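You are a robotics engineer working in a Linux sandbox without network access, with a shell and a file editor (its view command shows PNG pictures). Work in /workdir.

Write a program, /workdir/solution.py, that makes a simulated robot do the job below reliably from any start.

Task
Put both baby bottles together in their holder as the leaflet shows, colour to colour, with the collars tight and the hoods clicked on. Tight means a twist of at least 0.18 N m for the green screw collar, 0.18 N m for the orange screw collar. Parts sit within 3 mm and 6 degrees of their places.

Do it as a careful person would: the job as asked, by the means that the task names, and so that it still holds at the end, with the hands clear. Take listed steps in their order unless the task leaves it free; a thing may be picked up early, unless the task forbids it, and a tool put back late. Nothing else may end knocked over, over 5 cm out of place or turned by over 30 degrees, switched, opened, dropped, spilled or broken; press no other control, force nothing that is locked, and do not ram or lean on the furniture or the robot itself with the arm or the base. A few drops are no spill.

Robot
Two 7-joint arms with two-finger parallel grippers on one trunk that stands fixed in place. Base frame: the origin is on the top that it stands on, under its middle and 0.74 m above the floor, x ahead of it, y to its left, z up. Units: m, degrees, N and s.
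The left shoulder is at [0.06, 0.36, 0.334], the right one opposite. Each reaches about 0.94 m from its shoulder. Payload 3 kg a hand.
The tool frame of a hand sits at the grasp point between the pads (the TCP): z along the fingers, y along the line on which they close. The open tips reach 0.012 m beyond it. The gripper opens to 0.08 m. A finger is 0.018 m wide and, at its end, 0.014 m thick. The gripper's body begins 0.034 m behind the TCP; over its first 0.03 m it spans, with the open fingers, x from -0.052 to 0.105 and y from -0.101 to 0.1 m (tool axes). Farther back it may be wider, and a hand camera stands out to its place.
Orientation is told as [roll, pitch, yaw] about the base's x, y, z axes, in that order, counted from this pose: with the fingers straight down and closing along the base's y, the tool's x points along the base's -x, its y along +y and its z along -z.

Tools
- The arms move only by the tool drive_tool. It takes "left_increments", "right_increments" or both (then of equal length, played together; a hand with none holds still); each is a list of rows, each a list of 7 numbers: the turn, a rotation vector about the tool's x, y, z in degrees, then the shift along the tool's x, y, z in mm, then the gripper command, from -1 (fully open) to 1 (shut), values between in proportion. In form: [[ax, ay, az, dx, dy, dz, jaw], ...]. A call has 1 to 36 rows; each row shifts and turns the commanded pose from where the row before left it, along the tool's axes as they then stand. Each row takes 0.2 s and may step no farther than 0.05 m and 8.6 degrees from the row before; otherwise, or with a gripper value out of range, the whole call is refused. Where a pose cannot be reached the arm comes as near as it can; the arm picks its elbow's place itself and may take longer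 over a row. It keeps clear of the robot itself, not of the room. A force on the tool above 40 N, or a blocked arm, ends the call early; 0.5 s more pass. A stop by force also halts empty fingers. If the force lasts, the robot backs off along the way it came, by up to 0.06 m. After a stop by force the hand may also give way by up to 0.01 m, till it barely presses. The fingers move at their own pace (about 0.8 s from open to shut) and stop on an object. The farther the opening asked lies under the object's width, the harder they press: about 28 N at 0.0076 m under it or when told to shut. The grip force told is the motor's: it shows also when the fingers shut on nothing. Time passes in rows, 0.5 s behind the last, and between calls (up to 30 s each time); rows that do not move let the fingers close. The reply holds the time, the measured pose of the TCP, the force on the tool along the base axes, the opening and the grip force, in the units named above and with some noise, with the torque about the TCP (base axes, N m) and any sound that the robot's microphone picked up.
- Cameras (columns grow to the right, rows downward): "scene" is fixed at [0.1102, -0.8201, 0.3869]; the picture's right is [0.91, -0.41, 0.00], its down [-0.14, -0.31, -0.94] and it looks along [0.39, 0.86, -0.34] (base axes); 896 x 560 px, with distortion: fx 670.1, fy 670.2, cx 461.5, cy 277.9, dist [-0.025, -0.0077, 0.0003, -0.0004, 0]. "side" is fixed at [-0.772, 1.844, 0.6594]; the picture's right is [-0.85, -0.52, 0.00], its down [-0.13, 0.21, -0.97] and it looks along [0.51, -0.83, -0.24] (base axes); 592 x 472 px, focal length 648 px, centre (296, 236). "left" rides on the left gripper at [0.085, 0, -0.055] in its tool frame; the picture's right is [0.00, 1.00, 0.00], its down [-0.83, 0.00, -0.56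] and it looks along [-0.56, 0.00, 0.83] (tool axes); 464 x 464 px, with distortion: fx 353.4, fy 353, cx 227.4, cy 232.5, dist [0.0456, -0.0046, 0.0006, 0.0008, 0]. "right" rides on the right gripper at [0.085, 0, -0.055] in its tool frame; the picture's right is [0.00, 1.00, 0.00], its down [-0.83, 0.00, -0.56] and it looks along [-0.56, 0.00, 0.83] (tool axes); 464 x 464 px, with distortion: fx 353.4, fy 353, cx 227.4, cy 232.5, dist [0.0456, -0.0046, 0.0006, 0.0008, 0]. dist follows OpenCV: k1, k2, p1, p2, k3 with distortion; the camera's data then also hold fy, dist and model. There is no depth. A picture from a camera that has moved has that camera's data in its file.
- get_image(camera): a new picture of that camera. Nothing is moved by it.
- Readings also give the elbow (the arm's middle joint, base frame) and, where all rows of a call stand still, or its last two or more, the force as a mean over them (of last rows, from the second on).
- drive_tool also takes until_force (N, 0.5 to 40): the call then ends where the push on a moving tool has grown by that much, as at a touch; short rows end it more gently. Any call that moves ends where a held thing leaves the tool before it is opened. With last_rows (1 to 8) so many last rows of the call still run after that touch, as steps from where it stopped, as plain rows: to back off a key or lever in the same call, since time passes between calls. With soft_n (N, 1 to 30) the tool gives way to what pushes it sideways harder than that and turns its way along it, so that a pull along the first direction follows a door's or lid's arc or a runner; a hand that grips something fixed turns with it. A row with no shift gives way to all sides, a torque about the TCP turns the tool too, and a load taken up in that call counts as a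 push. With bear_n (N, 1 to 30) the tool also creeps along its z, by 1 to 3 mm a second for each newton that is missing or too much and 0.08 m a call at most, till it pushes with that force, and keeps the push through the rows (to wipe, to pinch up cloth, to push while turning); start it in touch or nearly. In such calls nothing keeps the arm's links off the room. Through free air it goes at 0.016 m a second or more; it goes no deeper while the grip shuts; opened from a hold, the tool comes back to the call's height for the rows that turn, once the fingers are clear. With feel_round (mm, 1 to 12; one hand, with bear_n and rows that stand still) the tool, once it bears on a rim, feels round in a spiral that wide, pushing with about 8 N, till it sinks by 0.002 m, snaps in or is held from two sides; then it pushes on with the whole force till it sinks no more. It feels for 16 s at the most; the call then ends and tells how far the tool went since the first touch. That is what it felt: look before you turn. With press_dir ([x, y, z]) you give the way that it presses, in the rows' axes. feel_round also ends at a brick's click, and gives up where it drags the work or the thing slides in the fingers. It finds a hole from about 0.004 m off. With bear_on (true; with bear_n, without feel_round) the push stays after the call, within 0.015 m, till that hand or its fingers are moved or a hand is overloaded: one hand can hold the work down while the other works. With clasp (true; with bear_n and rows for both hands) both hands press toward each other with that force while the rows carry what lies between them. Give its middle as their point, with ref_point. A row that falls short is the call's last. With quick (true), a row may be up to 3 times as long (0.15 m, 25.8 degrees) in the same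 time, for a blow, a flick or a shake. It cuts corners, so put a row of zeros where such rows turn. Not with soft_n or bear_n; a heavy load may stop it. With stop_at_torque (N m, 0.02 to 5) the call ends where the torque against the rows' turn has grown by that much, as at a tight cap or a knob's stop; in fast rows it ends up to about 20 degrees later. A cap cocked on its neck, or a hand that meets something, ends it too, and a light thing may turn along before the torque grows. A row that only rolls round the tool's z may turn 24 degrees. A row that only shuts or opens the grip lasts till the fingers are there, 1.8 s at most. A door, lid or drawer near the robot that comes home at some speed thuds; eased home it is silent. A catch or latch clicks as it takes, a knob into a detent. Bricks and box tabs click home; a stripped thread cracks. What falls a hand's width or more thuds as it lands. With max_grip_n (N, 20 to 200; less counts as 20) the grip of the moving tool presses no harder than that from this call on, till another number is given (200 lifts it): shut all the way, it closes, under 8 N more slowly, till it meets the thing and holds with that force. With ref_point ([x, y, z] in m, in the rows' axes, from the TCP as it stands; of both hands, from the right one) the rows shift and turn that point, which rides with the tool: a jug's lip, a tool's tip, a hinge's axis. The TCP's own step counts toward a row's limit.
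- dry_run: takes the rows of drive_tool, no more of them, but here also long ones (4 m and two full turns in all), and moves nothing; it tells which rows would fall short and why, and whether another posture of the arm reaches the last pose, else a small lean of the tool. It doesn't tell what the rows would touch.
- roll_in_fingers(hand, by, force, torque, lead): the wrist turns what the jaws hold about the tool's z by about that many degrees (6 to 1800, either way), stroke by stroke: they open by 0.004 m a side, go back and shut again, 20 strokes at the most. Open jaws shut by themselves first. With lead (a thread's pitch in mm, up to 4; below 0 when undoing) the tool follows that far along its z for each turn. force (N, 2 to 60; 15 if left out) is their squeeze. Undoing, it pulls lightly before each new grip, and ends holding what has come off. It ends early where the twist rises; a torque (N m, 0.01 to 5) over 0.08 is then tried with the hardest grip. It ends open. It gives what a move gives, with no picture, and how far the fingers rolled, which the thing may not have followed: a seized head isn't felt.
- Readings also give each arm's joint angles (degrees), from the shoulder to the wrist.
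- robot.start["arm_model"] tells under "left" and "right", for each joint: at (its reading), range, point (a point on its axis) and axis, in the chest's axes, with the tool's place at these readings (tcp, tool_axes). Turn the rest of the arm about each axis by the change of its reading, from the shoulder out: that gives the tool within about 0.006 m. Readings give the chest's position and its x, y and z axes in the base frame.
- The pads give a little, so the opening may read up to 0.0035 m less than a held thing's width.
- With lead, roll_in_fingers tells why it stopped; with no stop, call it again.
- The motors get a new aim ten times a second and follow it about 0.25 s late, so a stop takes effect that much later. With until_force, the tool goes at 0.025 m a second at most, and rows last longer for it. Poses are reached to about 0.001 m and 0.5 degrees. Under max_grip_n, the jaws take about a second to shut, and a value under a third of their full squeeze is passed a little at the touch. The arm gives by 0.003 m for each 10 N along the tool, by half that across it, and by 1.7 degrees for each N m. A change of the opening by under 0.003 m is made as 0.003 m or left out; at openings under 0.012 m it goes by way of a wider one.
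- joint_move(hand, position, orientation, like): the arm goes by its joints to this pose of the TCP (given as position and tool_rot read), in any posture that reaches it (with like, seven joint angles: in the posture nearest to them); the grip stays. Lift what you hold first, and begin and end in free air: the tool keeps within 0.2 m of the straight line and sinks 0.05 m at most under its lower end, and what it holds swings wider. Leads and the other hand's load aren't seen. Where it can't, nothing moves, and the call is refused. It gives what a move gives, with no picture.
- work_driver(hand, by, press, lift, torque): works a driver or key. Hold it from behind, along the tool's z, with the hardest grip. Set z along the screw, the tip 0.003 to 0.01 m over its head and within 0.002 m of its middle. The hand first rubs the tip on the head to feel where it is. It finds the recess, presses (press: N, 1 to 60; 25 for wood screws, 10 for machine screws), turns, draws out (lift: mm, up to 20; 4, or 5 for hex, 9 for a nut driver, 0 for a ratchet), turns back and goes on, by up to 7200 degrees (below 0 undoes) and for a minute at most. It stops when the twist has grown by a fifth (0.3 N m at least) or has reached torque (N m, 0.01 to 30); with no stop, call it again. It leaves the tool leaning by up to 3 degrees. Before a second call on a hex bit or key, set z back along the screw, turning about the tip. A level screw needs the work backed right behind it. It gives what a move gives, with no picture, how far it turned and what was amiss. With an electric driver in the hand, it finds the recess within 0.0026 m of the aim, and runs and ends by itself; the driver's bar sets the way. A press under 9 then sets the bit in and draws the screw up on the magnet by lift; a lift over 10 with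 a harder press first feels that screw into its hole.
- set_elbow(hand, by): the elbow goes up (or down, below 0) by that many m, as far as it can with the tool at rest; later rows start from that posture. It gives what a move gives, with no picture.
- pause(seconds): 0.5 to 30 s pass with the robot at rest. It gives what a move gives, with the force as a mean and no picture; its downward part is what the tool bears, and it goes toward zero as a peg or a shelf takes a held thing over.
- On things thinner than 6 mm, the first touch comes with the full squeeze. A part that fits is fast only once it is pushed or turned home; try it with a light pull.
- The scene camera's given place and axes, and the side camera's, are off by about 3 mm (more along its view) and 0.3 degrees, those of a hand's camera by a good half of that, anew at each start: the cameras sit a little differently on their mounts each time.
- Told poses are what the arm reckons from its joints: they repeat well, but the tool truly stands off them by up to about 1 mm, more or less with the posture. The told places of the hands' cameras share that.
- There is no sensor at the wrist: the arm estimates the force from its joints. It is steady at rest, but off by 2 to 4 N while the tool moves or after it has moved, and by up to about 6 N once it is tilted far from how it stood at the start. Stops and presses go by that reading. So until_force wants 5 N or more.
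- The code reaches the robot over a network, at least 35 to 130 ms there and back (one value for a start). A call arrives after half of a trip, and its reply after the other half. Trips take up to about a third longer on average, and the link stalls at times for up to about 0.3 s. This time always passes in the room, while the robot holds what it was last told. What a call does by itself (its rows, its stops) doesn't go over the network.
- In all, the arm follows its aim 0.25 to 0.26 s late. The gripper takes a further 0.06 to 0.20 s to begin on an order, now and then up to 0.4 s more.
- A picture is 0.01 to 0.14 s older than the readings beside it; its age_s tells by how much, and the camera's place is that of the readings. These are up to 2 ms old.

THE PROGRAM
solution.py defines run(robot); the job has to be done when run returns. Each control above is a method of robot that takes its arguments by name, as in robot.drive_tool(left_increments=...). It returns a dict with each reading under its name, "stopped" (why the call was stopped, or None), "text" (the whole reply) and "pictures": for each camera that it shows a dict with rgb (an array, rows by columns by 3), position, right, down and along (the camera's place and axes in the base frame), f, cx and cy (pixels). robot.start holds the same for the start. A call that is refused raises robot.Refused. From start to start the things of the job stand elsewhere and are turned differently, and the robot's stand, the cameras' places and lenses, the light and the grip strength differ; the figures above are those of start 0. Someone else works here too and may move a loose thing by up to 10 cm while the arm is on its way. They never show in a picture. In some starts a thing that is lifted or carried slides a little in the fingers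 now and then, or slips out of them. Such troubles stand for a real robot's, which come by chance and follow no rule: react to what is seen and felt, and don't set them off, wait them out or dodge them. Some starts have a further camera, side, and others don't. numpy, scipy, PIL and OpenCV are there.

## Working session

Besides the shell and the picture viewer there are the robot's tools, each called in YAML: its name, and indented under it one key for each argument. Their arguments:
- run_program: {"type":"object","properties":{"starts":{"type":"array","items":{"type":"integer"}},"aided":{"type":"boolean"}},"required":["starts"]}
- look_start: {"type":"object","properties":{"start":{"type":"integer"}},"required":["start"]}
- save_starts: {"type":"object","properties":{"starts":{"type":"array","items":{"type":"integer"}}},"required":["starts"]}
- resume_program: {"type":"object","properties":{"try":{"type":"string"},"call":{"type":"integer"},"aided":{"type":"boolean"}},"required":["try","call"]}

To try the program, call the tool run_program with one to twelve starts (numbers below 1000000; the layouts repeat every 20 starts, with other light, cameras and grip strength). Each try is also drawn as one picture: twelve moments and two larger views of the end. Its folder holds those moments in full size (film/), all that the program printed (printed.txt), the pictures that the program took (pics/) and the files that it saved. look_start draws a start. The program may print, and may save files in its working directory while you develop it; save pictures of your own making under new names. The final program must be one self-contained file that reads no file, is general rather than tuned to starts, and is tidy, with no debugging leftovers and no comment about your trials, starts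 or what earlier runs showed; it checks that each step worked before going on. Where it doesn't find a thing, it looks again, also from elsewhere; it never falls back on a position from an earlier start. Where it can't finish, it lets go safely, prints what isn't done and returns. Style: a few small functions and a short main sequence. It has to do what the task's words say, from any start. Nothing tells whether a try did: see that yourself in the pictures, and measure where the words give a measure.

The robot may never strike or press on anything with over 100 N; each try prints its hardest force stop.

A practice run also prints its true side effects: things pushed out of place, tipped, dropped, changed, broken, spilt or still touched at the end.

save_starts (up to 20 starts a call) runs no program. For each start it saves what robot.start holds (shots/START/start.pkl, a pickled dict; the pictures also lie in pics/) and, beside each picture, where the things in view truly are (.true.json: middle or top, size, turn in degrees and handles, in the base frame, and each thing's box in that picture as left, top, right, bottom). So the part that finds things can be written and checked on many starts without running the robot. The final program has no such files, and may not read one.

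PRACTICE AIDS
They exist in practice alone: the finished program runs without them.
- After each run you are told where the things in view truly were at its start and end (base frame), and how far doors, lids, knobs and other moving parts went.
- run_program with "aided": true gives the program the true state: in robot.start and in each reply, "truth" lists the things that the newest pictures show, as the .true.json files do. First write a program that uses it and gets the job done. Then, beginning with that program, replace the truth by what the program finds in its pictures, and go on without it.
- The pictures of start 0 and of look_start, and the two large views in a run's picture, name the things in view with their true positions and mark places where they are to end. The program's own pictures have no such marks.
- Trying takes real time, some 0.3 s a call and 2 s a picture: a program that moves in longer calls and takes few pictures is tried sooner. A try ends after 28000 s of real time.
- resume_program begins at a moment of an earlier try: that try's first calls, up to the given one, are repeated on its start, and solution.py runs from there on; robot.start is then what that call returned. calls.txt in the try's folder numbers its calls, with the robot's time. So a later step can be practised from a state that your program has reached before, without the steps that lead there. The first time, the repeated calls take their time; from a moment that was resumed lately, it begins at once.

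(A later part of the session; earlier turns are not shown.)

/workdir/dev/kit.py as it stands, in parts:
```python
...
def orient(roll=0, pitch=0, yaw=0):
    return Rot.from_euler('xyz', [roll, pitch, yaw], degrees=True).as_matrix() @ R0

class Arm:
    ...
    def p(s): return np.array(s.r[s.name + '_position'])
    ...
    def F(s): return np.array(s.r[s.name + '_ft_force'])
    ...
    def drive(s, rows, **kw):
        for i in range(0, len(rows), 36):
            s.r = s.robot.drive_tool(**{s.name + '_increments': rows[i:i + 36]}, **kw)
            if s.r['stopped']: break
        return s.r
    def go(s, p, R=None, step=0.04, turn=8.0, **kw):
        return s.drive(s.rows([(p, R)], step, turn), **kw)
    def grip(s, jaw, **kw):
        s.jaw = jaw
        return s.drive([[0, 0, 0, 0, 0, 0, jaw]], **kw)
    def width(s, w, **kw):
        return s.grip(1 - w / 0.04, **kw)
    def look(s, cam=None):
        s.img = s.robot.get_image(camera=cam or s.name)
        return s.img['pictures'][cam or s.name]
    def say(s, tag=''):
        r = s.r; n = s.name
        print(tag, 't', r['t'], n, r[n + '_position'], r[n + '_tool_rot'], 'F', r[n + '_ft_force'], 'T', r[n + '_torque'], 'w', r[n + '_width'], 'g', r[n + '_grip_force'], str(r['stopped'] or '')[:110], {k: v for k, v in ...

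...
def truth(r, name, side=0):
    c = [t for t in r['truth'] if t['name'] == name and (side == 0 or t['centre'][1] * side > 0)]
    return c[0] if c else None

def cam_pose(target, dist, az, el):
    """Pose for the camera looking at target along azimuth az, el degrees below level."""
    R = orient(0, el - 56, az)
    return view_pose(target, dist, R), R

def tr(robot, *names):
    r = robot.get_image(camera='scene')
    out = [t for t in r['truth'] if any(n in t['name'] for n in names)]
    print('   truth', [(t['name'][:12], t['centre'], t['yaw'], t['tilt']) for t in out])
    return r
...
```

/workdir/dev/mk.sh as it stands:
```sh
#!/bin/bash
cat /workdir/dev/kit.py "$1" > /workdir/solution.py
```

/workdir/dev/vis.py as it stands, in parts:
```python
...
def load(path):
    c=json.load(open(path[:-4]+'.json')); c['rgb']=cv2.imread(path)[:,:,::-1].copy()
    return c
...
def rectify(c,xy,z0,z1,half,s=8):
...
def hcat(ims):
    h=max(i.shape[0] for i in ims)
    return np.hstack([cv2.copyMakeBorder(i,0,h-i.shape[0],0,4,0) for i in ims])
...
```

```bash
cd /workdir; cut -c1-560 $(ls -d runs/* | tail -1)/printed.txt | grep -vE "^(left_|right_|chest)" | head -12
```

```text
roll t 158.7 left [0.3499, 0.0204, 0.1456] [-0.1, 0.2, -80.6] F [-0.8, 0.4, -0.5] T [0.03, -0.04, -0.08] w 0.073 g 0.0  {'fingers rolled': 240.0, 'strokes': 3}
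   truth [('twin bottle ', [0.347, 0.076, 0.019], 93.0, 0), ('green baby b', [0.349, 0.021, 0.067], 70.0, 0), ('green screw ', [0.349, 0.021, 0.131], -159.0, 0)]
t: 158.7
stops so far: 1, the hardest at 40 N
fingers rolled: 240.0
strokes: 3
roll t 178.4 left [0.35, 0.0202, 0.1455] [0.0, 0.2, -140.7] F [-0.6, -1.1, 0.2] T [0.33, -0.03, -0.04] w 0.07 g 0.1  {'fingers rolled': 240.0, 'strokes': 3}
   truth [('twin bottle ', [0.347, 0.076, 0.019], 93.0, 0), ('green baby b', [0.349, 0.021, 0.067], -170.0, 0), ('green screw ', [0.349, 0.021, 0.131], -39.0, 0)]
roll t 197.9 left [0.3496, 0.0189, 0.1455] [0.1, 0.3, 159.3] F [0.5, 0.9, -0.7] T [0.07, 0.07, -0.07] w 0.07 g 0.0  {'fingers rolled': 240.0, 'strokes': 3}
   truth [('twin bottle ', [0.347, 0.076, 0.019], 93.0, 0), ('green baby b', [0.35, 0.019, 0.067], -49.0, 0), ('green screw ', [0.35, 0.019, 0.131], 81.0, 0)]
roll t 225.8 left [0.3504, 0.0181, 0.146] [0.7, -0.2, -81.1] F [1.0, -0.5, 0.9] T [0.12, 0.17, 0.05] w 0.07 g 0.0  {'fingers rolled': 240.0, 'strokes': 3}
   truth [('twin bottle ', [0.347, 0.076, 0.019], 93.0, 0), ('green baby b', [0.35, 0.019, 0.067], 71.0, 0), ('green screw ', [0.35, 0.019, 0.131], -159.0, 0)]
```

```bash
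cd /workdir; cat > dev/e7.py <<'EOF'

def st(robot, L, tag):
    r = robot.get_image(camera='scene')
    b, c, h = (truth(r, n) for n in ('green baby bottle', 'green screw collar', 'twin bottle holder'))
    print(tag, 'yaw', L.r['left_tool_rot'], 'p', L.r['left_position'], 'F', L.r['left_ft_force'], 'Tz', L.r['left_torque'][2], '| b', b['yaw'], b['tilt'], 'c', c['yaw'], c['centre'][2], 'rel', (c['yaw'] - b['yaw']) % 360, 'h', h['yaw'], str(L.r['stopped'] or '')[:60], L.r.get('sound', ''))

def run(robot):
    L, Rr = Arm(robot, 'left'), Arm(robot, 'right')
    L.r = robot.pause(seconds=0.5)
    L.jaw = 1
    L.width(0.06)
    L.drive([[0, 0, -20, 0, 0, 0, L.jaw]] * 13)
    L.go([0.3487, 0.0195, 0.1455], orient(0, 0, 60)); st(robot, L, 'free')
    L.grip(1); st(robot, L, 'grip')
    L.drive([[0, 0, 0, 0, 0, 0, 1]] * 5, bear_n=25); st(robot, L, 'press')
    for k in range(16):
        L.drive([[0, 0, 5, 0, 0, 0, 1]] * 3, bear_n=25); st(robot, L, 'turn')
    print(L.r['text'])
EOF
dev/mk.sh dev/e7.py
```

```text
(no output)
```

resume_program:
  try: "007_start0"
  call: 131
  aided: true

```text
start 0: the program ran to its end; ended at 163 s after 41 calls; force stops 0; side effects: baby collar green is still touched; picture: runs/009_start0/film.png
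truly, at the start (base frame, m): twin bottle holder middle [0.347, 0.075, 0.019], turned 92.0 degrees; green baby bottle middle [0.35, 0.448, 0.062], turned -84.0 degrees; blue vent tube middle [0.359, 0.363, 0.056], turned -84.0 degrees; white vent ring middle [0.368, 0.279, 0.015], turned -84.0 degrees; baby bottle teat middle [0.253, 0.267, 0.023], turned -84.0 degrees; orange baby bottle middle [0.361, -0.365, 0.062], turned -93.0 degrees; blue vent tube middle [0.365, -0.28, 0.056], turned -93.0 degrees; white vent ring middle [0.369, -0.195, 0.015], turned -93.0 degrees; baby bottle teat middle [0.254, -0.19, 0.023], turned -93.0 degrees; green screw collar middle [0.244, 0.351, 0.017], turned -84.0 degrees; green teat hood middle [0.235, 0.436, 0.029], turned -84.0 degrees; orange screw collar middle [0.25, -0.275, 0.017], turned -93.0 degrees; orange teat hood middle [0.246, -0.36, 0.029], turned -93.0 degrees; teal t-shirt middle [0.563, -0.361, 0.032], its own corners (two of the hem, then the upper outer ends) [[0.484, -0.365, 0.001], [0.556, -0.357, 0.001], [0.612, -0.459, 0.001], [0.508, -0.284, 0.001]], the middle of its top edge [0.647, -0.383, 0.005], 21% lying open; baby bottle leaflet middle [0.575, 0.05, 0.133], turned -90.0 degrees; first bottle tray middle [0.299, 0.357, 0.022], turned -84.0 degrees
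truly, at the end (base frame, m): twin bottle holder middle [0.346, 0.076, 0.019], turned 92.0 degrees; green baby bottle middle [0.35, 0.019, 0.067], turned -111.0 degrees; baby bottle teat middle [0.351, 0.018, 0.151], turned -109.0 degrees; orange baby bottle middle [0.361, -0.365, 0.062], turned -93.0 degrees; blue vent tube middle [0.365, -0.28, 0.056], turned -93.0 degrees; white vent ring middle [0.369, -0.195, 0.015], turned -93.0 degrees; baby bottle teat middle [0.254, -0.19, 0.023], turned -93.0 degrees; green screw collar middle [0.35, 0.018, 0.129], turned -168.0 degrees; green teat hood middle [0.238, 0.432, 0.029], turned -84.0 degrees; orange screw collar middle [0.25, -0.275, 0.017], turned -93.0 degrees; orange teat hood middle [0.246, -0.36, 0.029], turned -93.0 degrees; baby bottle leaflet middle [0.575, 0.05, 0.133], turned -90.0 degrees; second bottle tray middle [0.305, -0.277, 0.022], turned -93.0 degrees; teal t-shirt middle [0.563, -0.361, 0.032], its own corners (two of the hem, then the upper outer ends) [[0.484, -0.365, 0.001], [0.556, -0.357, 0.001], [0.612, -0.459, 0.001], [0.508, -0.284, 0.001]], the middle of its top edge [0.647, -0.383, 0.005], 21% lying open; first bottle tray middle [0.301, 0.353, 0.022], turned -84.0 degrees
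08.0 1 c 27.0 0.131 rel 135.0 h 92.0  
turn yaw [-0.4, 0.0, -0.1] p [0.3499, 0.0171, 0.1457] F [-0.9, 1.2, 22.6] Tz 0.07 | b -109.0 1 c 12.0 0.131 rel 121.0 h 92.0  
turn yaw [-0.5, 0.0, -15.3] p [0.3497, 0.017, 0.1456] F [-0.4, 0.2, 24.4] Tz 0.01 | b -109.0 1 c -3.0 0.13 rel 106.0 h 92.0  
turn yaw [-0.5, -0.1, -30.4] p [0.3493, 0.0169, 0.1455] F [-1.6, -0.5, 26.6] Tz 0.1 | b -110.0 1 c -18.0 0.13 rel 92.0 h 92.0  
turn yaw [-0.6, -0.2, -45.3] p [0.3493, 0.0168, 0.1452] F [-0.9, 0.0, 23.7] Tz 0.14 | b -110.0 0 c -33.0 0.13 rel 77.0 h 92.0  
turn yaw [-0.5, -0.1, -60.2] p [0.3489, 0.0165, 0.1451] F [-1.9, -0.7, 26.5] Tz 0.02 | b -110.0 1 c -48.0 0.13 rel 62.0 h 92.0  
turn yaw [-0.8, 0.0, -75.4] p [0.3491, 0.0167, 0.145] F [-2.4, 0.7, 23.5] Tz -0.14 | b -110.0 0 c -63.0 0.13 rel 47.0 h 92.0  
turn yaw [-0.7, -0.1, -90.3] p [0.3485, 0.017, 0.145] F [-2.7, 0.4, 24.0] Tz -0.12 | b -111.0 0 c -78.0 0.13 rel 33.0 h 92.0  
turn yaw [-0.7, 0.0, -105.0] p [0.3484, 0.017, 0.1448] F [-3.4, 0.9, 24.9] Tz 0.06 | b -111.0 0 c -93.0 0.13 rel 18.0 h 92.0  
turn yaw [-0.7, -0.1, -120.2] p [0.3484, 0.0178, 0.1444] F [-3.3, 1.8, 26.1] Tz -0.13 | b -111.0 0 c -108.0 0.13 rel 3.0 h 92.0  
turn yaw [-0.7, 0.0, -135.4] p [0.348, 0.0181, 0.1443] F [-1.0, 2.0, 24.4] Tz 0.0 | b -111.0 0 c -123.0 0.129 rel 348.0 h 92.0  
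turn yaw [-0.8, -0.1, -150.2] p [0.3488, 0.0183, 0.1442] F [-3.1, 4.4, 27.4] Tz -0.18 | b -111.0 0 c -138.0 0.129 rel 333.0 h 92.0  
turn yaw [-1.0, 0.1, -165.1] p [0.3487, 0.0181, 0.1441] F [-3.4, 2.8, 23.5] Tz -0.05 | b -111.0 0 c -153.0 0.129 rel 318.0 h 92.0  
turn yaw [-0.3, 0.3, 179.7] p [0.3487, 0.0182, 0.1437] F [-3.5, 3.8, 26.6] Tz 0.24 | b -111.0 0 c -168.0 0.129 rel 303.0 h 92.0  
t: 162.4
left_position: [0.3487, 0.0182, 0.1437]
left_tool_rot: [-0.3, 0.3, 179.7]
left_ft_force: [-3.5, 3.8, 26.6]
left_torque: [0.01, 0.18, 0.24]
left_width: 0.0459
left_grip_force: 27.7
left_joint angles: [31.4, 3.3, 18.1, 147.6, -2.8, 29.4, -128.3]
left_elbow: [0.129, 0.288, 0.645]
right_position: [0.3486, -0.1205, 0.1717]
right_tool_rot: [0.3, -53.0, 89.5]
right_ft_force: [2.1, -0.6, 0.5]
right_torque: [-0.2, 0.02, 0.23]
right_width: 0.08
right_grip_force: 0.1
right_joint angles: [100.1, -51.2, -82.9, 171.3, 35.8, 0.5, -112.2]
right_elbow: [0.183, -0.5818, 0.54]
left joints allow a turn about the tool's z of: [80.0, -250.0]
chest position: [-0.0001, -0.0001, 0.3339]
chest axes: [[1.0, 0.0, 0.0003], [0.0, 1.0, 0.0], [-0.0003, 0.0, 1.0]]
stops so far: 1, the hardest at 40 N
```

```bash
cd /workdir; cut -c1-260 $(ls -d runs/* | tail -1)/printed.txt | grep -vE "^(left_|right_|chest)" | head -8
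```

```text
free yaw [0.2, 0.0, 59.7] p [0.348, 0.0191, 0.1456] F [-0.4, 0.3, -0.4] Tz -0.2 | b -98.0 0 c 80.0 0.131 rel 178.0 h 92.0  
grip yaw [-0.2, 0.0, 59.7] p [0.3485, 0.0193, 0.1468] F [3.3, -0.8, 2.3] Tz -0.17 | b -106.0 1 c 72.0 0.132 rel 178.0 h 92.0  
press yaw [0.0, 0.0, 59.7] p [0.349, 0.0182, 0.1462] F [-0.8, 3.8, 23.3] Tz -0.07 | b -106.0 1 c 72.0 0.131 rel 178.0 h 92.0  
turn yaw [-0.1, 0.0, 44.7] p [0.3491, 0.0178, 0.146] F [0.2, 2.4, 24.0] Tz 0.05 | b -107.0 1 c 57.0 0.131 rel 164.0 h 92.0  
turn yaw [-0.3, -0.1, 29.8] p [0.3494, 0.0177, 0.1458] F [-1.4, 1.9, 26.3] Tz -0.1 | b -108.0 1 c 42.0 0.131 rel 150.0 h 92.0  
turn yaw [-0.4, 0.0, 14.6] p [0.35, 0.0176, 0.1458] F [1.2, 0.8, 24.8] Tz -0.16 | b -108.0 1 c 27.0 0.131 rel 135.0 h 92.0  
turn yaw [-0.4, 0.0, -0.1] p [0.3499, 0.0171, 0.1457] F [-0.9, 1.2, 22.6] Tz 0.07 | b -109.0 1 c 12.0 0.131 rel 121.0 h 92.0  
turn yaw [-0.5, 0.0, -15.3] p [0.3497, 0.017, 0.1456] F [-0.4, 0.2, 24.4] Tz 0.01 | b -109.0 1 c -3.0 0.13 rel 106.0 h 92.0  
```

```bash
cd /workdir; tail -1 runs/009_start0/calls.txt; cat > dev/e8.py <<'EOF'

def st(robot, L, tag):
    r = robot.get_image(camera='scene')
    b, c, h = (truth(r, n) for n in ('green baby bottle', 'green screw collar', 'twin bottle holder'))
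    print(tag, L.r['left_tool_rot'][2], 'z', L.r['left_position'][2], 'Fz', L.r['left_ft_force'][2], 'w', L.w, '| b', b['yaw'], b['tilt'], 'c', c['centre'][2], 'rel', (c['yaw'] - b['yaw']) % 360, 'h', h['yaw'], str(L.r['stopped'] or '')[:60], [v for k, v in L.r.items() if 'sound' in k or 'hear' in k] or '')

def run(robot):
    L, Rr = Arm(robot, 'left'), Arm(robot, 'right')
    L.jaw = 1
    T = []
    for k in range(6):
        L.r = robot.pause(seconds=0.5); T.append((L.r['left_torque'][2], L.F[2]))
    print(T)
    for s in range(2):
        L.drive([[0, 0, 0, 0, 0, 0, 1]] * 5, bear_n=2); z = L.p[2]
        L.width(0.06)
        L.drive([[0, 0, -20, 0, 0, 0, L.jaw]] * 13)
        L.go([0.3487, 0.0195, z + 0.001], orient(0, 0, 75))
        L.grip(1)
        L.drive([[0, 0, 0, 0, 0, 0, 1]] * 5, bear_n=28); st(robot, L, 'press')
        for k in range(10):
            T = []
            for j in range(6):
                L.drive([[0, 0, 2.5, 0, 0, 0, 1]] * 2, bear_n=28); T.append(L.r['left_torque'][2])
            st(robot, L, 'T %.2f %.2f' % (np.mean(T), np.std(T)))
EOF
dev/mk.sh dev/e8.py
```

```text
172 162.5 s get_image
```

resume_program:
  try: "009_start0"
  call: 172
  aided: true

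```text
start 0: the program ran to its end; ended at 316 s after 160 calls; force stops 0; side effects: baby collar green is still touched; picture: runs/010_start0/film.png
truly, at the start (base frame, m): twin bottle holder middle [0.347, 0.075, 0.019], turned 92.0 degrees; green baby bottle middle [0.35, 0.448, 0.062], turned -84.0 degrees; blue vent tube middle [0.359, 0.363, 0.056], turned -84.0 degrees; white vent ring middle [0.368, 0.279, 0.015], turned -84.0 degrees; baby bottle teat middle [0.253, 0.267, 0.023], turned -84.0 degrees; orange baby bottle middle [0.361, -0.365, 0.062], turned -93.0 degrees; blue vent tube middle [0.365, -0.28, 0.056], turned -93.0 degrees; white vent ring middle [0.369, -0.195, 0.015], turned -93.0 degrees; baby bottle teat middle [0.254, -0.19, 0.023], turned -93.0 degrees; green screw collar middle [0.244, 0.351, 0.017], turned -84.0 degrees; green teat hood middle [0.235, 0.436, 0.029], turned -84.0 degrees; orange screw collar middle [0.25, -0.275, 0.017], turned -93.0 degrees; orange teat hood middle [0.246, -0.36, 0.029], turned -93.0 degrees; teal t-shirt middle [0.563, -0.361, 0.032], its own corners (two of the hem, then the upper outer ends) [[0.484, -0.365, 0.001], [0.556, -0.357, 0.001], [0.612, -0.459, 0.001], [0.508, -0.284, 0.001]], the middle of its top edge [0.647, -0.383, 0.005], 21% lying open; baby bottle leaflet middle [0.575, 0.05, 0.133], turned -90.0 degrees; first bottle tray middle [0.299, 0.357, 0.022], turned -84.0 degrees
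truly, at the end (base frame, m): twin bottle holder middle [0.347, 0.075, 0.019], turned 92.0 degrees; green baby bottle middle [0.35, 0.017, 0.067], turned 0.0 degrees; baby bottle teat middle [0.35, 0.016, 0.151], turned 1.0 degrees; orange baby bottle middle [0.361, -0.365, 0.062], turned -93.0 degrees; blue vent tube middle [0.365, -0.28, 0.056], turned -93.0 degrees; white vent ring middle [0.369, -0.195, 0.015], turned -93.0 degrees; baby bottle teat middle [0.254, -0.19, 0.023], turned -93.0 degrees; green screw collar middle [0.35, 0.017, 0.125], turned -158.0 degrees; green teat hood middle [0.238, 0.432, 0.029], turned -84.0 degrees; orange screw collar middle [0.25, -0.275, 0.017], turned -93.0 degrees; orange teat hood middle [0.246, -0.36, 0.029], turned -93.0 degrees; baby bottle leaflet middle [0.575, 0.05, 0.133], turned -90.0 degrees; second bottle tray middle [0.305, -0.277, 0.022], turned -93.0 degrees; teal t-shirt middle [0.563, -0.361, 0.032], its own corners (two of the hem, then the upper outer ends) [[0.484, -0.365, 0.001], [0.556, -0.357, 0.001], [0.612, -0.459, 0.001], [0.508, -0.284, 0.001]], the middle of its top edge [0.647, -0.383, 0.005], 21% lying open; first bottle tray middle [0.301, 0.353, 0.022], turned -84.0 degrees
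[(0.25, np.float64(26.4)), (0.25, np.float64(26.5)), (0.25, np.float64(26.7)), (0.25, np.float64(26.3)), (0.26, np.float64(26.5)), (0.25, np.float64(26.6))]
press 75.0 z 0.1451 Fz 28.3 w 0.0462 | b 11.0 1 c 0.13 rel 71.0 h 92.0  
T 0.00 0.07 45.0 z 0.1446 Fz 26.7 w 0.0461 | b 10.0 1 c 0.13 rel 42.0 h 92.0  
T -0.04 0.07 14.8 z 0.1442 Fz 25.8 w 0.0461 | b 9.0 0 c 0.13 rel 13.0 h 92.0  
T 0.04 0.09 -15.1 z 0.1439 Fz 28.6 w 0.0461 | b 8.0 0 c 0.129 rel 344.0 h 92.0  
T -0.02 0.03 -45.3 z 0.1434 Fz 27.6 w 0.0461 | b 6.0 0 c 0.129 rel 316.0 h 92.0  
T -0.02 0.06 -75.2 z 0.1433 Fz 27.0 w 0.0461 | b 5.0 0 c 0.129 rel 287.0 h 92.0  
T -0.00 0.06 -105.3 z 0.1431 Fz 28.2 w 0.0461 | b 4.0 0 c 0.129 rel 258.0 h 92.0  
T 0.06 0.03 -135.2 z 0.1429 Fz 24.4 w 0.0461 | b 2.0 0 c 0.128 rel 230.0 h 92.0  
T -0.07 0.06 -165.0 z 0.1426 Fz 27.4 w 0.0461 | b 2.0 1 c 0.128 rel 200.0 h 92.0  
T -0.04 0.10 164.9 z 0.1423 Fz 28.1 w 0.0461 | b 2.0 1 c 0.128 rel 170.0 h 92.0  
T -0.01 0.03 134.8 z 0.1422 Fz 29.0 w 0.0461 | b 2.0 1 c 0.128 rel 140.0 h 92.0  
press 74.6 z 0.1431 Fz 28.6 w 0.0463 | b 2.0 0 c 0.128 rel 140.0 h 92.0  
T 0.03 0.09 44.5 z 0.1428 Fz 29.4 w 0.0463 | b 2.0 0 c 0.127 rel 110.0 h 92.0  
T 0.06 0.05 14.9 z 0.1426 Fz 27.7 w 0.0463 | b 2.0 0 c 0.127 rel 80.0 h 92.0  
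T -0.15 0.04 -15.3 z 0.1423 Fz 29.8 w 0.0463 | b 2.0 1 c 0.127 rel 50.0 h 92.0  
T -0.09 0.08 -45.2 z 0.142 Fz 23.4 w 0.0463 | b 2.0 1 c 0.127 rel 20.0 h 92.0  
T 0.05 0.05 -75.3 z 0.1416 Fz 27.2 w 0.0463 | b 2.0 1 c 0.127 rel 350.0 h 92.0  
T 0.03 0.08 -105.1 z 0.1413 Fz 27.9 w 0.0463 | b 1.0 1 c 0.126 rel 321.0 h 92.0  
T 0.01 0.11 -135.4 z 0.141 Fz 26.4 w 0.0463 | b 1.0 1 c 0.126 rel 291.0 h 92.0  
T 0.04 0.11 -165.4 z 0.1408 Fz 27.1 w 0.0464 | b 1.0 1 c 0.126 rel 261.0 h 92.0  
T 0.02 0.11 164.9 z 0.1405 Fz 30.7 w 0.0464 | b 0.0 1 c 0.126 rel 232.0 h 92.0  
T -0.06 0.14 134.9 z 0.1402 Fz 27.3 w 0.0464 | b 0.0 1 c 0.125 rel 202.0 h 92.0
```

```bash
cd /workdir; cut -c1-260 $(ls -d runs/* | tail -1)/printed.txt | grep -vE "^(left_|right_|chest)" | head -4
```

```text
[(0.25, np.float64(26.4)), (0.25, np.float64(26.5)), (0.25, np.float64(26.7)), (0.25, np.float64(26.3)), (0.26, np.float64(26.5)), (0.25, np.float64(26.6))]
press 75.0 z 0.1451 Fz 28.3 w 0.0462 | b 11.0 1 c 0.13 rel 71.0 h 92.0  
T 0.00 0.07 45.0 z 0.1446 Fz 26.7 w 0.0461 | b 10.0 1 c 0.13 rel 42.0 h 92.0  
T -0.04 0.07 14.8 z 0.1442 Fz 25.8 w 0.0461 | b 9.0 0 c 0.13 rel 13.0 h 92.0  
```

```bash
cd /workdir; sed -n 177,186p runs/010_start0/calls.txt | tr '\n' ';';  tail -1 runs/010_start0/calls.txt; python3 - <<'EOF'
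s=open('dev/e8.py').read()
a=s.index("    T = []\n    for k in range(6)"); b=s.index("    for s in range(2)")
s=s[:a]+s[b:]
s=s.replace("for s in range(2)","for s in range(1)").replace("z = L.p[2]\n","z = L.p[2]; L.say('relax')\n").replace("L.width(0.06)\n","L.width(0.06); L.say('open')\n")
s=s.replace("for k in range(10)","for k in range(15)").replace("[[0, 0, 2.5, 0, 0, 0, 1]] * 2","[[0, 0, 1.65, 0, 0, 0, 1]] * 2")
open('dev/e8.py','w').write(s)
EOF
dev/mk.sh dev/e8.py
```

```text
177 168.0 s pause;178 169.1 s pause;179 170.7 s drive_tool;180 171.7 s drive_tool;181 176.6 s drive_tool;182 177.4 s drive_tool;183 178.9 s drive_tool;184 180.5 s drive_tool;185 180.6 s get_image;186 181.6 s drive_tool;332 316.2 s get_image
```

resume_program:
  try: "010_start0"
  call: 332
  aided: true

```text
start 0: the program ran to its end; ended at 420 s after 112 calls; force stops 1, the hardest at 44 N; side effects: baby collar green is still touched; picture: runs/011_start0/film.png
truly, at the start (base frame, m): twin bottle holder middle [0.347, 0.075, 0.019], turned 92.0 degrees; green baby bottle middle [0.35, 0.448, 0.062], turned -84.0 degrees; blue vent tube middle [0.359, 0.363, 0.056], turned -84.0 degrees; white vent ring middle [0.368, 0.279, 0.015], turned -84.0 degrees; baby bottle teat middle [0.253, 0.267, 0.023], turned -84.0 degrees; orange baby bottle middle [0.361, -0.365, 0.062], turned -93.0 degrees; blue vent tube middle [0.365, -0.28, 0.056], turned -93.0 degrees; white vent ring middle [0.369, -0.195, 0.015], turned -93.0 degrees; baby bottle teat middle [0.254, -0.19, 0.023], turned -93.0 degrees; green screw collar middle [0.244, 0.351, 0.017], turned -84.0 degrees; green teat hood middle [0.235, 0.436, 0.029], turned -84.0 degrees; orange screw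 collar middle [0.25, -0.275, 0.017], turned -93.0 degrees; orange teat hood middle [0.246, -0.36, 0.029], turned -93.0 degrees; teal t-shirt middle [0.563, -0.361, 0.032], its own corners (two of the hem, then the upper outer ends) [[0.484, -0.365, 0.001], [0.556, -0.357, 0.001], [0.612, -0.459, 0.001], [0.508, -0.284, 0.001]], the middle of its top edge [0.647, -0.383, 0.005], 21% lying open; baby bottle leaflet middle [0.575, 0.05, 0.133], turned -90.0 degrees; first bottle tray middle [0.299, 0.357, 0.022], turned -84.0 degrees
truly, at the end (base frame, m): twin bottle holder middle [0.348, 0.075, 0.019], turned 91.0 degrees; green baby bottle middle [0.351, 0.018, 0.067], turned -160.0 degrees; baby bottle teat middle [0.351, 0.017, 0.151], turned -167.0 degrees; orange baby bottle middle [0.361, -0.365, 0.062], turned -93.0 degrees; blue vent tube middle [0.365, -0.28, 0.056], turned -93.0 degrees; white vent ring middle [0.369, -0.195, 0.015], turned -93.0 degrees; baby bottle teat middle [0.254, -0.19, 0.023], turned -93.0 degrees; green screw collar middle [0.351, 0.018, 0.124], turned -93.0 degrees; green teat hood middle [0.238, 0.432, 0.029], turned -84.0 degrees; orange screw collar middle [0.25, -0.275, 0.017], turned -93.0 degrees; orange teat hood middle [0.246, -0.36, 0.029], turned -93.0 degrees; baby bottle leaflet middle [0.575, 0.05, 0.133], turned -90.0 degrees; second bottle tray middle [0.305, -0.277, 0.022], turned -93.0 degrees; teal t-shirt middle [0.563, -0.361, 0.032], its own corners (two of the hem, then the upper outer ends) [[0.484, -0.365, 0.001], [0.556, -0.357, 0.001], [0.612, -0.459, 0.001], [0.508, -0.284, 0.001]], the middle of its top edge [0.647, -0.383, 0.005], 21% lying open; first bottle tray middle [0.301, 0.353, 0.022],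 turned -84.0 degrees
relax t 317.8 left [0.3486, 0.0183, 0.1405] [0.6, 0.3, 134.9] F [1.3, -2.2, 2.3] T [0.1, 0.28, -0.27] w 0.0464 g 28.6  
open t 318.8 left [0.3483, 0.0185, 0.139] [0.2, 0.1, 134.4] F [-1.1, -0.2, -1.8] T [0.14, 0.03, -0.15] w 0.0604 g 0.0  
press 74.6 z 0.1409 Fz 29.9 w 0.0458 | b -1.0 0 c 0.125 rel 203.0 h 92.0  
T 0.10 0.02 54.8 z 0.1406 Fz 25.5 w 0.0458 | b -1.0 0 c 0.125 rel 183.0 h 92.0  
T 0.04 0.04 35.1 z 0.1404 Fz 30.3 w 0.0458 | b -1.0 0 c 0.125 rel 163.0 h 92.0  
T 0.13 0.03 15.2 z 0.1403 Fz 26.7 w 0.0458 | b -2.0 0 c 0.125 rel 144.0 h 92.0  
T -0.08 0.05 -2.1 z 0.1409 Fz 24.8 w 0.0458 | b 0.0 1 c 0.125 rel 125.0 h 92.0  
T -0.11 0.05 -22.0 z 0.1407 Fz 24.6 w 0.0459 | b -1.0 1 c 0.125 rel 106.0 h 92.0  
T -0.02 0.03 -42.0 z 0.1401 Fz 29.9 w 0.0459 | b -1.0 2 c 0.125 rel 86.0 h 92.0  
T 0.07 0.07 -61.5 z 0.1398 Fz 29.0 w 0.0459 | b -3.0 2 c 0.125 rel 68.0 h 92.0  
T 0.10 0.07 -80.9 z 0.1398 Fz 30.0 w 0.0459 | b -21.0 1 c 0.125 rel 67.0 h 92.0  
T 0.17 0.10 -100.8 z 0.1396 Fz 28.3 w 0.0459 | b -41.0 1 c 0.125 rel 67.0 h 92.0  
T 0.19 0.08 -120.6 z 0.1394 Fz 27.4 w 0.0459 | b -61.0 0 c 0.124 rel 67.0 h 92.0  
T 0.20 0.03 -140.5 z 0.1393 Fz 26.6 w 0.0459 | b -81.0 0 c 0.124 rel 67.0 h 92.0  
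T 0.20 0.09 -160.3 z 0.1393 Fz 28.6 w 0.0459 | b -100.0 0 c 0.124 rel 67.0 h 92.0  
T 0.25 0.08 -179.9 z 0.1391 Fz 30.3 w 0.0459 | b -120.0 0 c 0.124 rel 67.0 h 91.0  
T 0.15 0.07 160.3 z 0.1389 Fz 28.8 w 0.046 | b -140.0 1 c 0.124 rel 67.0 h 91.0  
T 0.23 0.07 140.4 z 0.1389 Fz 26.4 w 0.046 | b -160.0 0 c 0.124 rel 67.0 h 91.0
```

```bash
cd /workdir; cat > dev/e9.py <<'EOF'

def run(robot):
    L, Rr = Arm(robot, 'left'), Arm(robot, 'right')
    L.width(0.05)
    c = np.array([0.36, 0.2, 0.16])
    L.go([0.36, 0.2, 0.3]); L.go(c, orient()); L.go(c, orient()); L.say()
    p, R = cam_pose(c + [0, 0, 0.07], 0.36, 90, 0)
    Rr.go([0.4, -0.25, 0.3]); Rr.go(p, R); Rr.say(); Rr.look()
    L.go(c, orient(0, 0, 90)); L.go(c, orient(0, 0, 90)); L.say(); Rr.look()
    L.go(c, orient(0, 0, -85)); L.go(c, orient(0, 0, -85)); L.say(); Rr.look()
EOF
dev/mk.sh dev/e9.py
```

```text
(no output)
```

run_program:
  starts: [0]

```text
start 0: the program ran to its end; ended at 20 s after 13 calls; force stops 0; side effects: none; picture: runs/012_start0/film.png
truly, at the start (base frame, m): twin bottle holder middle [0.347, 0.075, 0.019], turned 92.0 degrees; green baby bottle middle [0.35, 0.448, 0.062], turned -84.0 degrees; blue vent tube middle [0.359, 0.363, 0.056], turned -84.0 degrees; white vent ring middle [0.368, 0.279, 0.015], turned -84.0 degrees; baby bottle teat middle [0.253, 0.267, 0.023], turned -84.0 degrees; orange baby bottle middle [0.361, -0.365, 0.062], turned -93.0 degrees; blue vent tube middle [0.365, -0.28, 0.056], turned -93.0 degrees; white vent ring middle [0.369, -0.195, 0.015], turned -93.0 degrees; baby bottle teat middle [0.254, -0.19, 0.023], turned -93.0 degrees; green screw collar middle [0.244, 0.351, 0.017], turned -84.0 degrees;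 green teat hood middle [0.235, 0.436, 0.029], turned -84.0 degrees; orange screw collar middle [0.25, -0.275, 0.017], turned -93.0 degrees; orange teat hood middle [0.246, -0.36, 0.029], turned -93.0 degrees; teal t-shirt middle [0.563, -0.361, 0.032], its own corners (two of the hem, then the upper outer ends) [[0.484, -0.365, 0.001], [0.556, -0.357, 0.001], [0.612, -0.459, 0.001], [0.508, -0.284, 0.001]], the middle of its top edge [0.647, -0.383, 0.005], 21% lying open; baby bottle leaflet middle [0.575, 0.05, 0.133], turned -90.0 degrees; first bottle tray middle [0.299, 0.357, 0.022], turned -84.0 degrees
truly, at the end (base frame, m): twin bottle holder middle [0.347, 0.075, 0.019], turned 92.0 degrees; green baby bottle middle [0.35, 0.448, 0.062], turned -84.0 degrees; blue vent tube middle [0.359, 0.363, 0.056], turned -84.0 degrees; white vent ring middle [0.368, 0.279, 0.015], turned -84.0 degrees; baby bottle teat middle [0.253, 0.267, 0.023], turned -84.0 degrees; orange baby bottle middle [0.361, -0.365, 0.062], turned -93.0 degrees; blue vent tube middle [0.365, -0.28, 0.056], turned -93.0 degrees; white vent ring middle [0.369, -0.195, 0.015], turned -93.0 degrees; baby bottle teat middle [0.254, -0.19, 0.023], turned -93.0 degrees; green screw collar middle [0.244, 0.351, 0.017], turned -84.0 degrees; green teat hood middle [0.235, 0.436, 0.029], turned -84.0 degrees; orange screw collar middle [0.25, -0.275, 0.017], turned -93.0 degrees; orange teat hood middle [0.246, -0.36, 0.029], turned -93.0 degrees; first bottle tray middle [0.299, 0.357, 0.022], turned -84.0 degrees; baby bottle leaflet middle [0.575, 0.05, 0.133], turned -90.0 degrees; second bottle tray middle [0.305, -0.277, 0.022], turned -93.0 degrees
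 t 4.6 left [0.3609, 0.1999, 0.1601] [0.0, 0.0, 0.0] F [-1.0, 0.2, 0.9] T [-0.02, -0.18, 0.03] w 0.05 g 0.1  
 t 9.8 right [0.3609, -0.0667, 0.2709] [0.3, -56.2, 89.8] F [2.1, -3.2, 1.4] T [-0.28, 0.07, 0.24] w 0.08 g 0.1  
 t 13.7 left [0.3591, 0.2002, 0.1599] [0.3, 0.3, 89.5] F [0.8, -0.9, -1.3] T [0.33, 0.05, -0.05] w 0.05 g 0.1  
 t 19.6 left [0.3599, 0.2002, 0.1591] [-0.4, -0.1, -84.8] F [1.6, -0.9, 2.2] T [0.23, 0.19, -0.06] w 0.05 g 0.0
```

```bash
cd /workdir/dev; python3 -c "
from vis import *
fs=sorted(glob.glob(sorted(glob.glob('/workdir/runs/*'))[-1]+'/pics/*right.png'))[1:]
ims=[]
for f in fs[:2]:
    c=load(f); c['position'][2]-=0.16
    ims.append(rectify(c,[0.36,0.2],-20,260,125,3.5))
cv2.imwrite('/tmp/m.png',hcat(ims))
"
```

```text
(no output)
```

View /tmp/m.png

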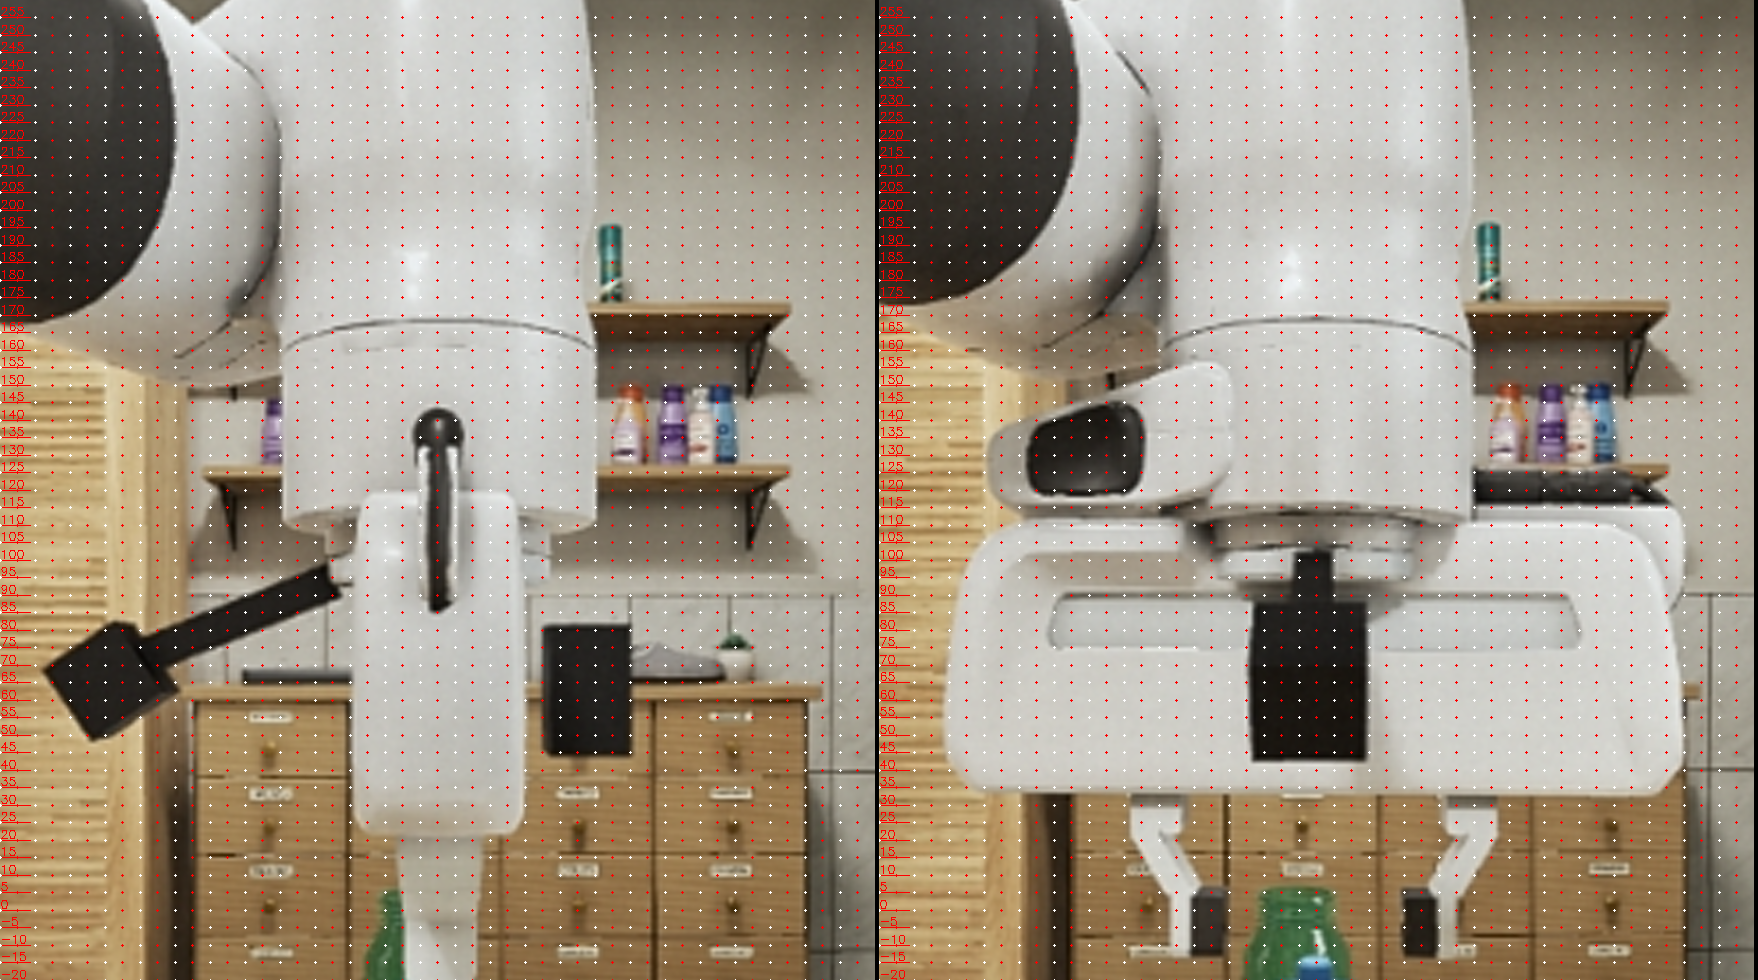

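```bash
cd /workdir; tail -1 runs/011_start0/calls.txt; cat > dev/e10.py <<'EOF'

def run(robot):
    L, Rr = Arm(robot, 'left'), Arm(robot, 'right')
    L.r = Rr.r = robot.pause(seconds=0.5)
    L.jaw = 1
    L.drive([[0, 0, 0, 0, 0, 0, 1]] * 5, bear_n=2)
    L.width(0.06); L.say()
    g = np.array([0.349, 0.019])
    L.go([*g, 0.145], L.R)
    L.drive([[0, 0, -13, 0, 0, 0, L.jaw]] * 10)
    L.go([*g, 0.141], orient(0, 0, -90)); L.say()
    Rr.r = L.r
    for up, th, z in ((0, 25, 0.09), (0, 35, 0.085), (1, 0, 0.075), (1, 5, 0.07)):
        R = orient(0, -(90 - th), 90) if not up else orient(0, 90 - th, -90)
        p = np.array([*g, z])
        try:
            Rr.r = robot.joint_move(hand='right', position=[float(v) for v in p - R[:, 2] * 0.12 + [0, 0, 0.03]], orientation=[0, -(90 - th), 90] if not up else [0, 90 - th, -90])
        except robot.Refused as e:
            print('refused', e); continue
        Rr.say('%d %d' % (up, th)); print(Rr.r['right_joint angles'])
        rows = Rr.rows([(p - R[:, 2] * 0.06, R)], step=4, turn=170) + [[0, 0, 0, 0, 0, 5, -1]] * 12
        print(robot.dry_run(right_increments=rows)['text'][:330])
EOF
dev/mk.sh dev/e10.py
```

```text
444 419.9 s get_image
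```

resume_program:
  try: "011_start0"
  call: 444
  aided: true

```text
start 0: the program ran to its end; ended at 437 s after 14 calls; force stops 1, the hardest at 44 N; side effects: none; picture: runs/013_start0/film.png
truly, at the start (base frame, m): twin bottle holder middle [0.347, 0.075, 0.019], turned 92.0 degrees; green baby bottle middle [0.35, 0.448, 0.062], turned -84.0 degrees; blue vent tube middle [0.359, 0.363, 0.056], turned -84.0 degrees; white vent ring middle [0.368, 0.279, 0.015], turned -84.0 degrees; baby bottle teat middle [0.253, 0.267, 0.023], turned -84.0 degrees; orange baby bottle middle [0.361, -0.365, 0.062], turned -93.0 degrees; blue vent tube middle [0.365, -0.28, 0.056], turned -93.0 degrees; white vent ring middle [0.369, -0.195, 0.015], turned -93.0 degrees; baby bottle teat middle [0.254, -0.19, 0.023], turned -93.0 degrees; green screw collar middle [0.244, 0.351, 0.017], turned -84.0 degrees; green teat hood middle [0.235, 0.436, 0.029], turned -84.0 degrees; orange screw collar middle [0.25, -0.275, 0.017], turned -93.0 degrees; orange teat hood middle [0.246, -0.36, 0.029], turned -93.0 degrees; teal t-shirt middle [0.563, -0.361, 0.032], its own corners (two of the hem, then the upper outer ends) [[0.484, -0.365, 0.001], [0.556, -0.357, 0.001], [0.612, -0.459, 0.001], [0.508, -0.284, 0.001]], the middle of its top edge [0.647, -0.383, 0.005], 21% lying open; baby bottle leaflet middle [0.575, 0.05, 0.133], turned -90.0 degrees; first bottle tray middle [0.299, 0.357, 0.022], turned -84.0 degrees
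truly, at the end (base frame, m): twin bottle holder middle [0.348, 0.075, 0.019], turned 91.0 degrees; green baby bottle middle [0.35, 0.018, 0.067], turned -160.0 degrees; baby bottle teat middle [0.35, 0.018, 0.151], turned -167.0 degrees; orange baby bottle middle [0.36, -0.369, 0.062], turned -93.0 degrees; blue vent tube middle [0.363, -0.284, 0.056], turned -49.0 degrees; white vent ring middle [0.368, -0.198, 0.015], turned -93.0 degrees; baby bottle teat middle [0.254, -0.193, 0.023], turned -93.0 degrees; green screw collar middle [0.35, 0.018, 0.125], turned -93.0 degrees; green teat hood middle [0.238, 0.432, 0.029], turned -84.0 degrees; orange screw collar middle [0.249, -0.278, 0.017], turned -93.0 degrees; orange teat hood middle [0.245, -0.363, 0.029], turned -93.0 degrees; second bottle tray middle [0.304, -0.281, 0.022], turned -93.0 degrees; baby bottle leaflet middle [0.575, 0.05, 0.133], turned -90.0 degrees; teal t-shirt middle [0.563, -0.361, 0.032], its own corners (two of the hem, then the upper outer ends) [[0.484, -0.365, 0.001], [0.556, -0.357, 0.001], [0.612, -0.459, 0.001], [0.508, -0.284, 0.001]], the middle of its top edge [0.647, -0.383, 0.005], 21% lying open; first bottle tray middle [0.301, 0.353, 0.022], turned -84.0 degrees
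 t 423.7 left [0.3506, 0.0177, 0.1388] [-0.1, -0.1, 139.8] F [0.3, -0.8, 4.0] T [0.33, -0.06, 0.12] w 0.06 g 0.0  
 t 427.9 left [0.3491, 0.019, 0.1414] [0.0, -0.1, -90.2] F [-0.7, 1.2, 1.0] T [-0.04, 0.1, 0.04] w 0.06 g 0.0  
0 25 t 430.4 right [0.349, -0.0893, 0.1707] [0.2, -65.0, 90.0] F [2.2, -4.4, 0.0] T [-0.01, 0.01, 0.31] w 0.08 g 0.0  
[47.2, -4.7, -22.6, 162.1, 102.4, 56.1, -156.3]
every row is in reach
0 35 t 431.7 right [0.3492, -0.0796, 0.1839] [0.0, -55.1, 90.1] F [3.5, -2.6, 0.5] T [-0.03, 0.04, 0.34] w 0.08 g 0.1  
[50.0, -10.3, -17.6, 161.2, 98.4, 41.8, -145.5]
every row is in reach
1 0 t 434.8 right [0.3414, -0.1118, 0.0871] [64.3, 33.7, -8.7] F [3.1, -1.8, 0.6] T [-0.26, 0.04, 0.29] w 0.08 g 0.2 stopped (right hand): the arm was blocked (hand on something outside); the commanded pose is now the measured  {'the right wrist leant on something, up to 32 N': ''}
[-0.6, 17.3, 16.5, 156.0, 95.6, 63.1, -46.2]
every row is in reach
1 5 t 437.1 right [0.3481, -0.1041, 0.1057] [64.3, 46.1, -14.3] F [2.0, -2.8, -1.9] T [-0.07, -0.08, 0.17] w 0.08 g 0.0 stopped (right hand): the arm was blocked (hand on something outside); the commanded pose is now the measured  {'the right wrist leant on something, up to 42 N': '', 'hardest press of base, trunk or arm so far': '40 N'}
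[-1.5, 15.7, 17.1, 156.2, 96.9, 66.7, -32.5]
every row is in reach
```

```bash
cd /workdir; cat > dev/e11.py <<'EOF'

def run(robot):
    L, Rr = Arm(robot, 'left'), Arm(robot, 'right')
    L.r = Rr.r = robot.pause(seconds=0.5)
    L.jaw = 1
    L.drive([[0, 0, 0, 0, 0, 0, 1]] * 5, bear_n=2)
    L.width(0.06)
    g = np.array([0.350, 0.018])
    L.go([*g, 0.2], L.R)
    L.drive([[0, 0, -13, 0, 0, 0, L.jaw]] * 10)
    L.go([*g, 0.23], orient(0, 0, -90))
    th = 25
    R = orient(0, -(90 - th), 90)
    p = np.array([*g, 0.09]) - R[:, 2] * 0.007
    Rr.r = robot.joint_move(hand='right', position=[float(v) for v in p - R[:, 2] * 0.1 + [0, 0, 0.03]], orientation=[0, -(90 - th), 90])
    Rr.width(0.07)
    Rr.go(p - R[:, 2] * 0.05, R); Rr.look(); Rr.go(p, R, step=0.005, until_force=12); Rr.say('at'); Rr.grip(1); Rr.say('held'); Rr.look(); tr(robot, 'green baby', 'holder')
    L.go([*g, 0.141], orient(0, 0, -90), step=0.005, until_force=12); L.say('down'); L.grip(1); L.say('grip'); L.look(); Rr.look('side'); Rr.look('scene')
    L.drive([[0, 0, -5, 0, 0, 0, 1]] * 6, until_force=15); L.say('back')
    for k in range(16):
        T = []; T2 = []
        for j in range(4):
            L.drive([[0, 0, 1.0, 0, 0, 0, 1]]); T.append(L.r['left_torque'][2]); T2.append(L.r['right_torque'][2])
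            if 'sound' in L.r['text']: print([l for l in L.r['text'].split('\n') if 'sound' in l])
        r = robot.get_image(camera='scene')
        b, c, h = (truth(r, n) for n in ('green baby bottle', 'green screw collar', 'twin bottle holder'))
        print('T %.2f %.2f  T2 %.2f %.2f' % (np.mean(T), np.std(T), np.mean(T2), np.std(T2)), L.r['left_tool_rot'][2], L.r['left_ft_force'], 'b', b['yaw'], 'c', c['yaw'], 'rel', (c['yaw'] - b['yaw']) % 360, str(L.r['stopped'] or '')[:50])
EOF
dev/mk.sh dev/e11.py
```

```text
(no output)
```

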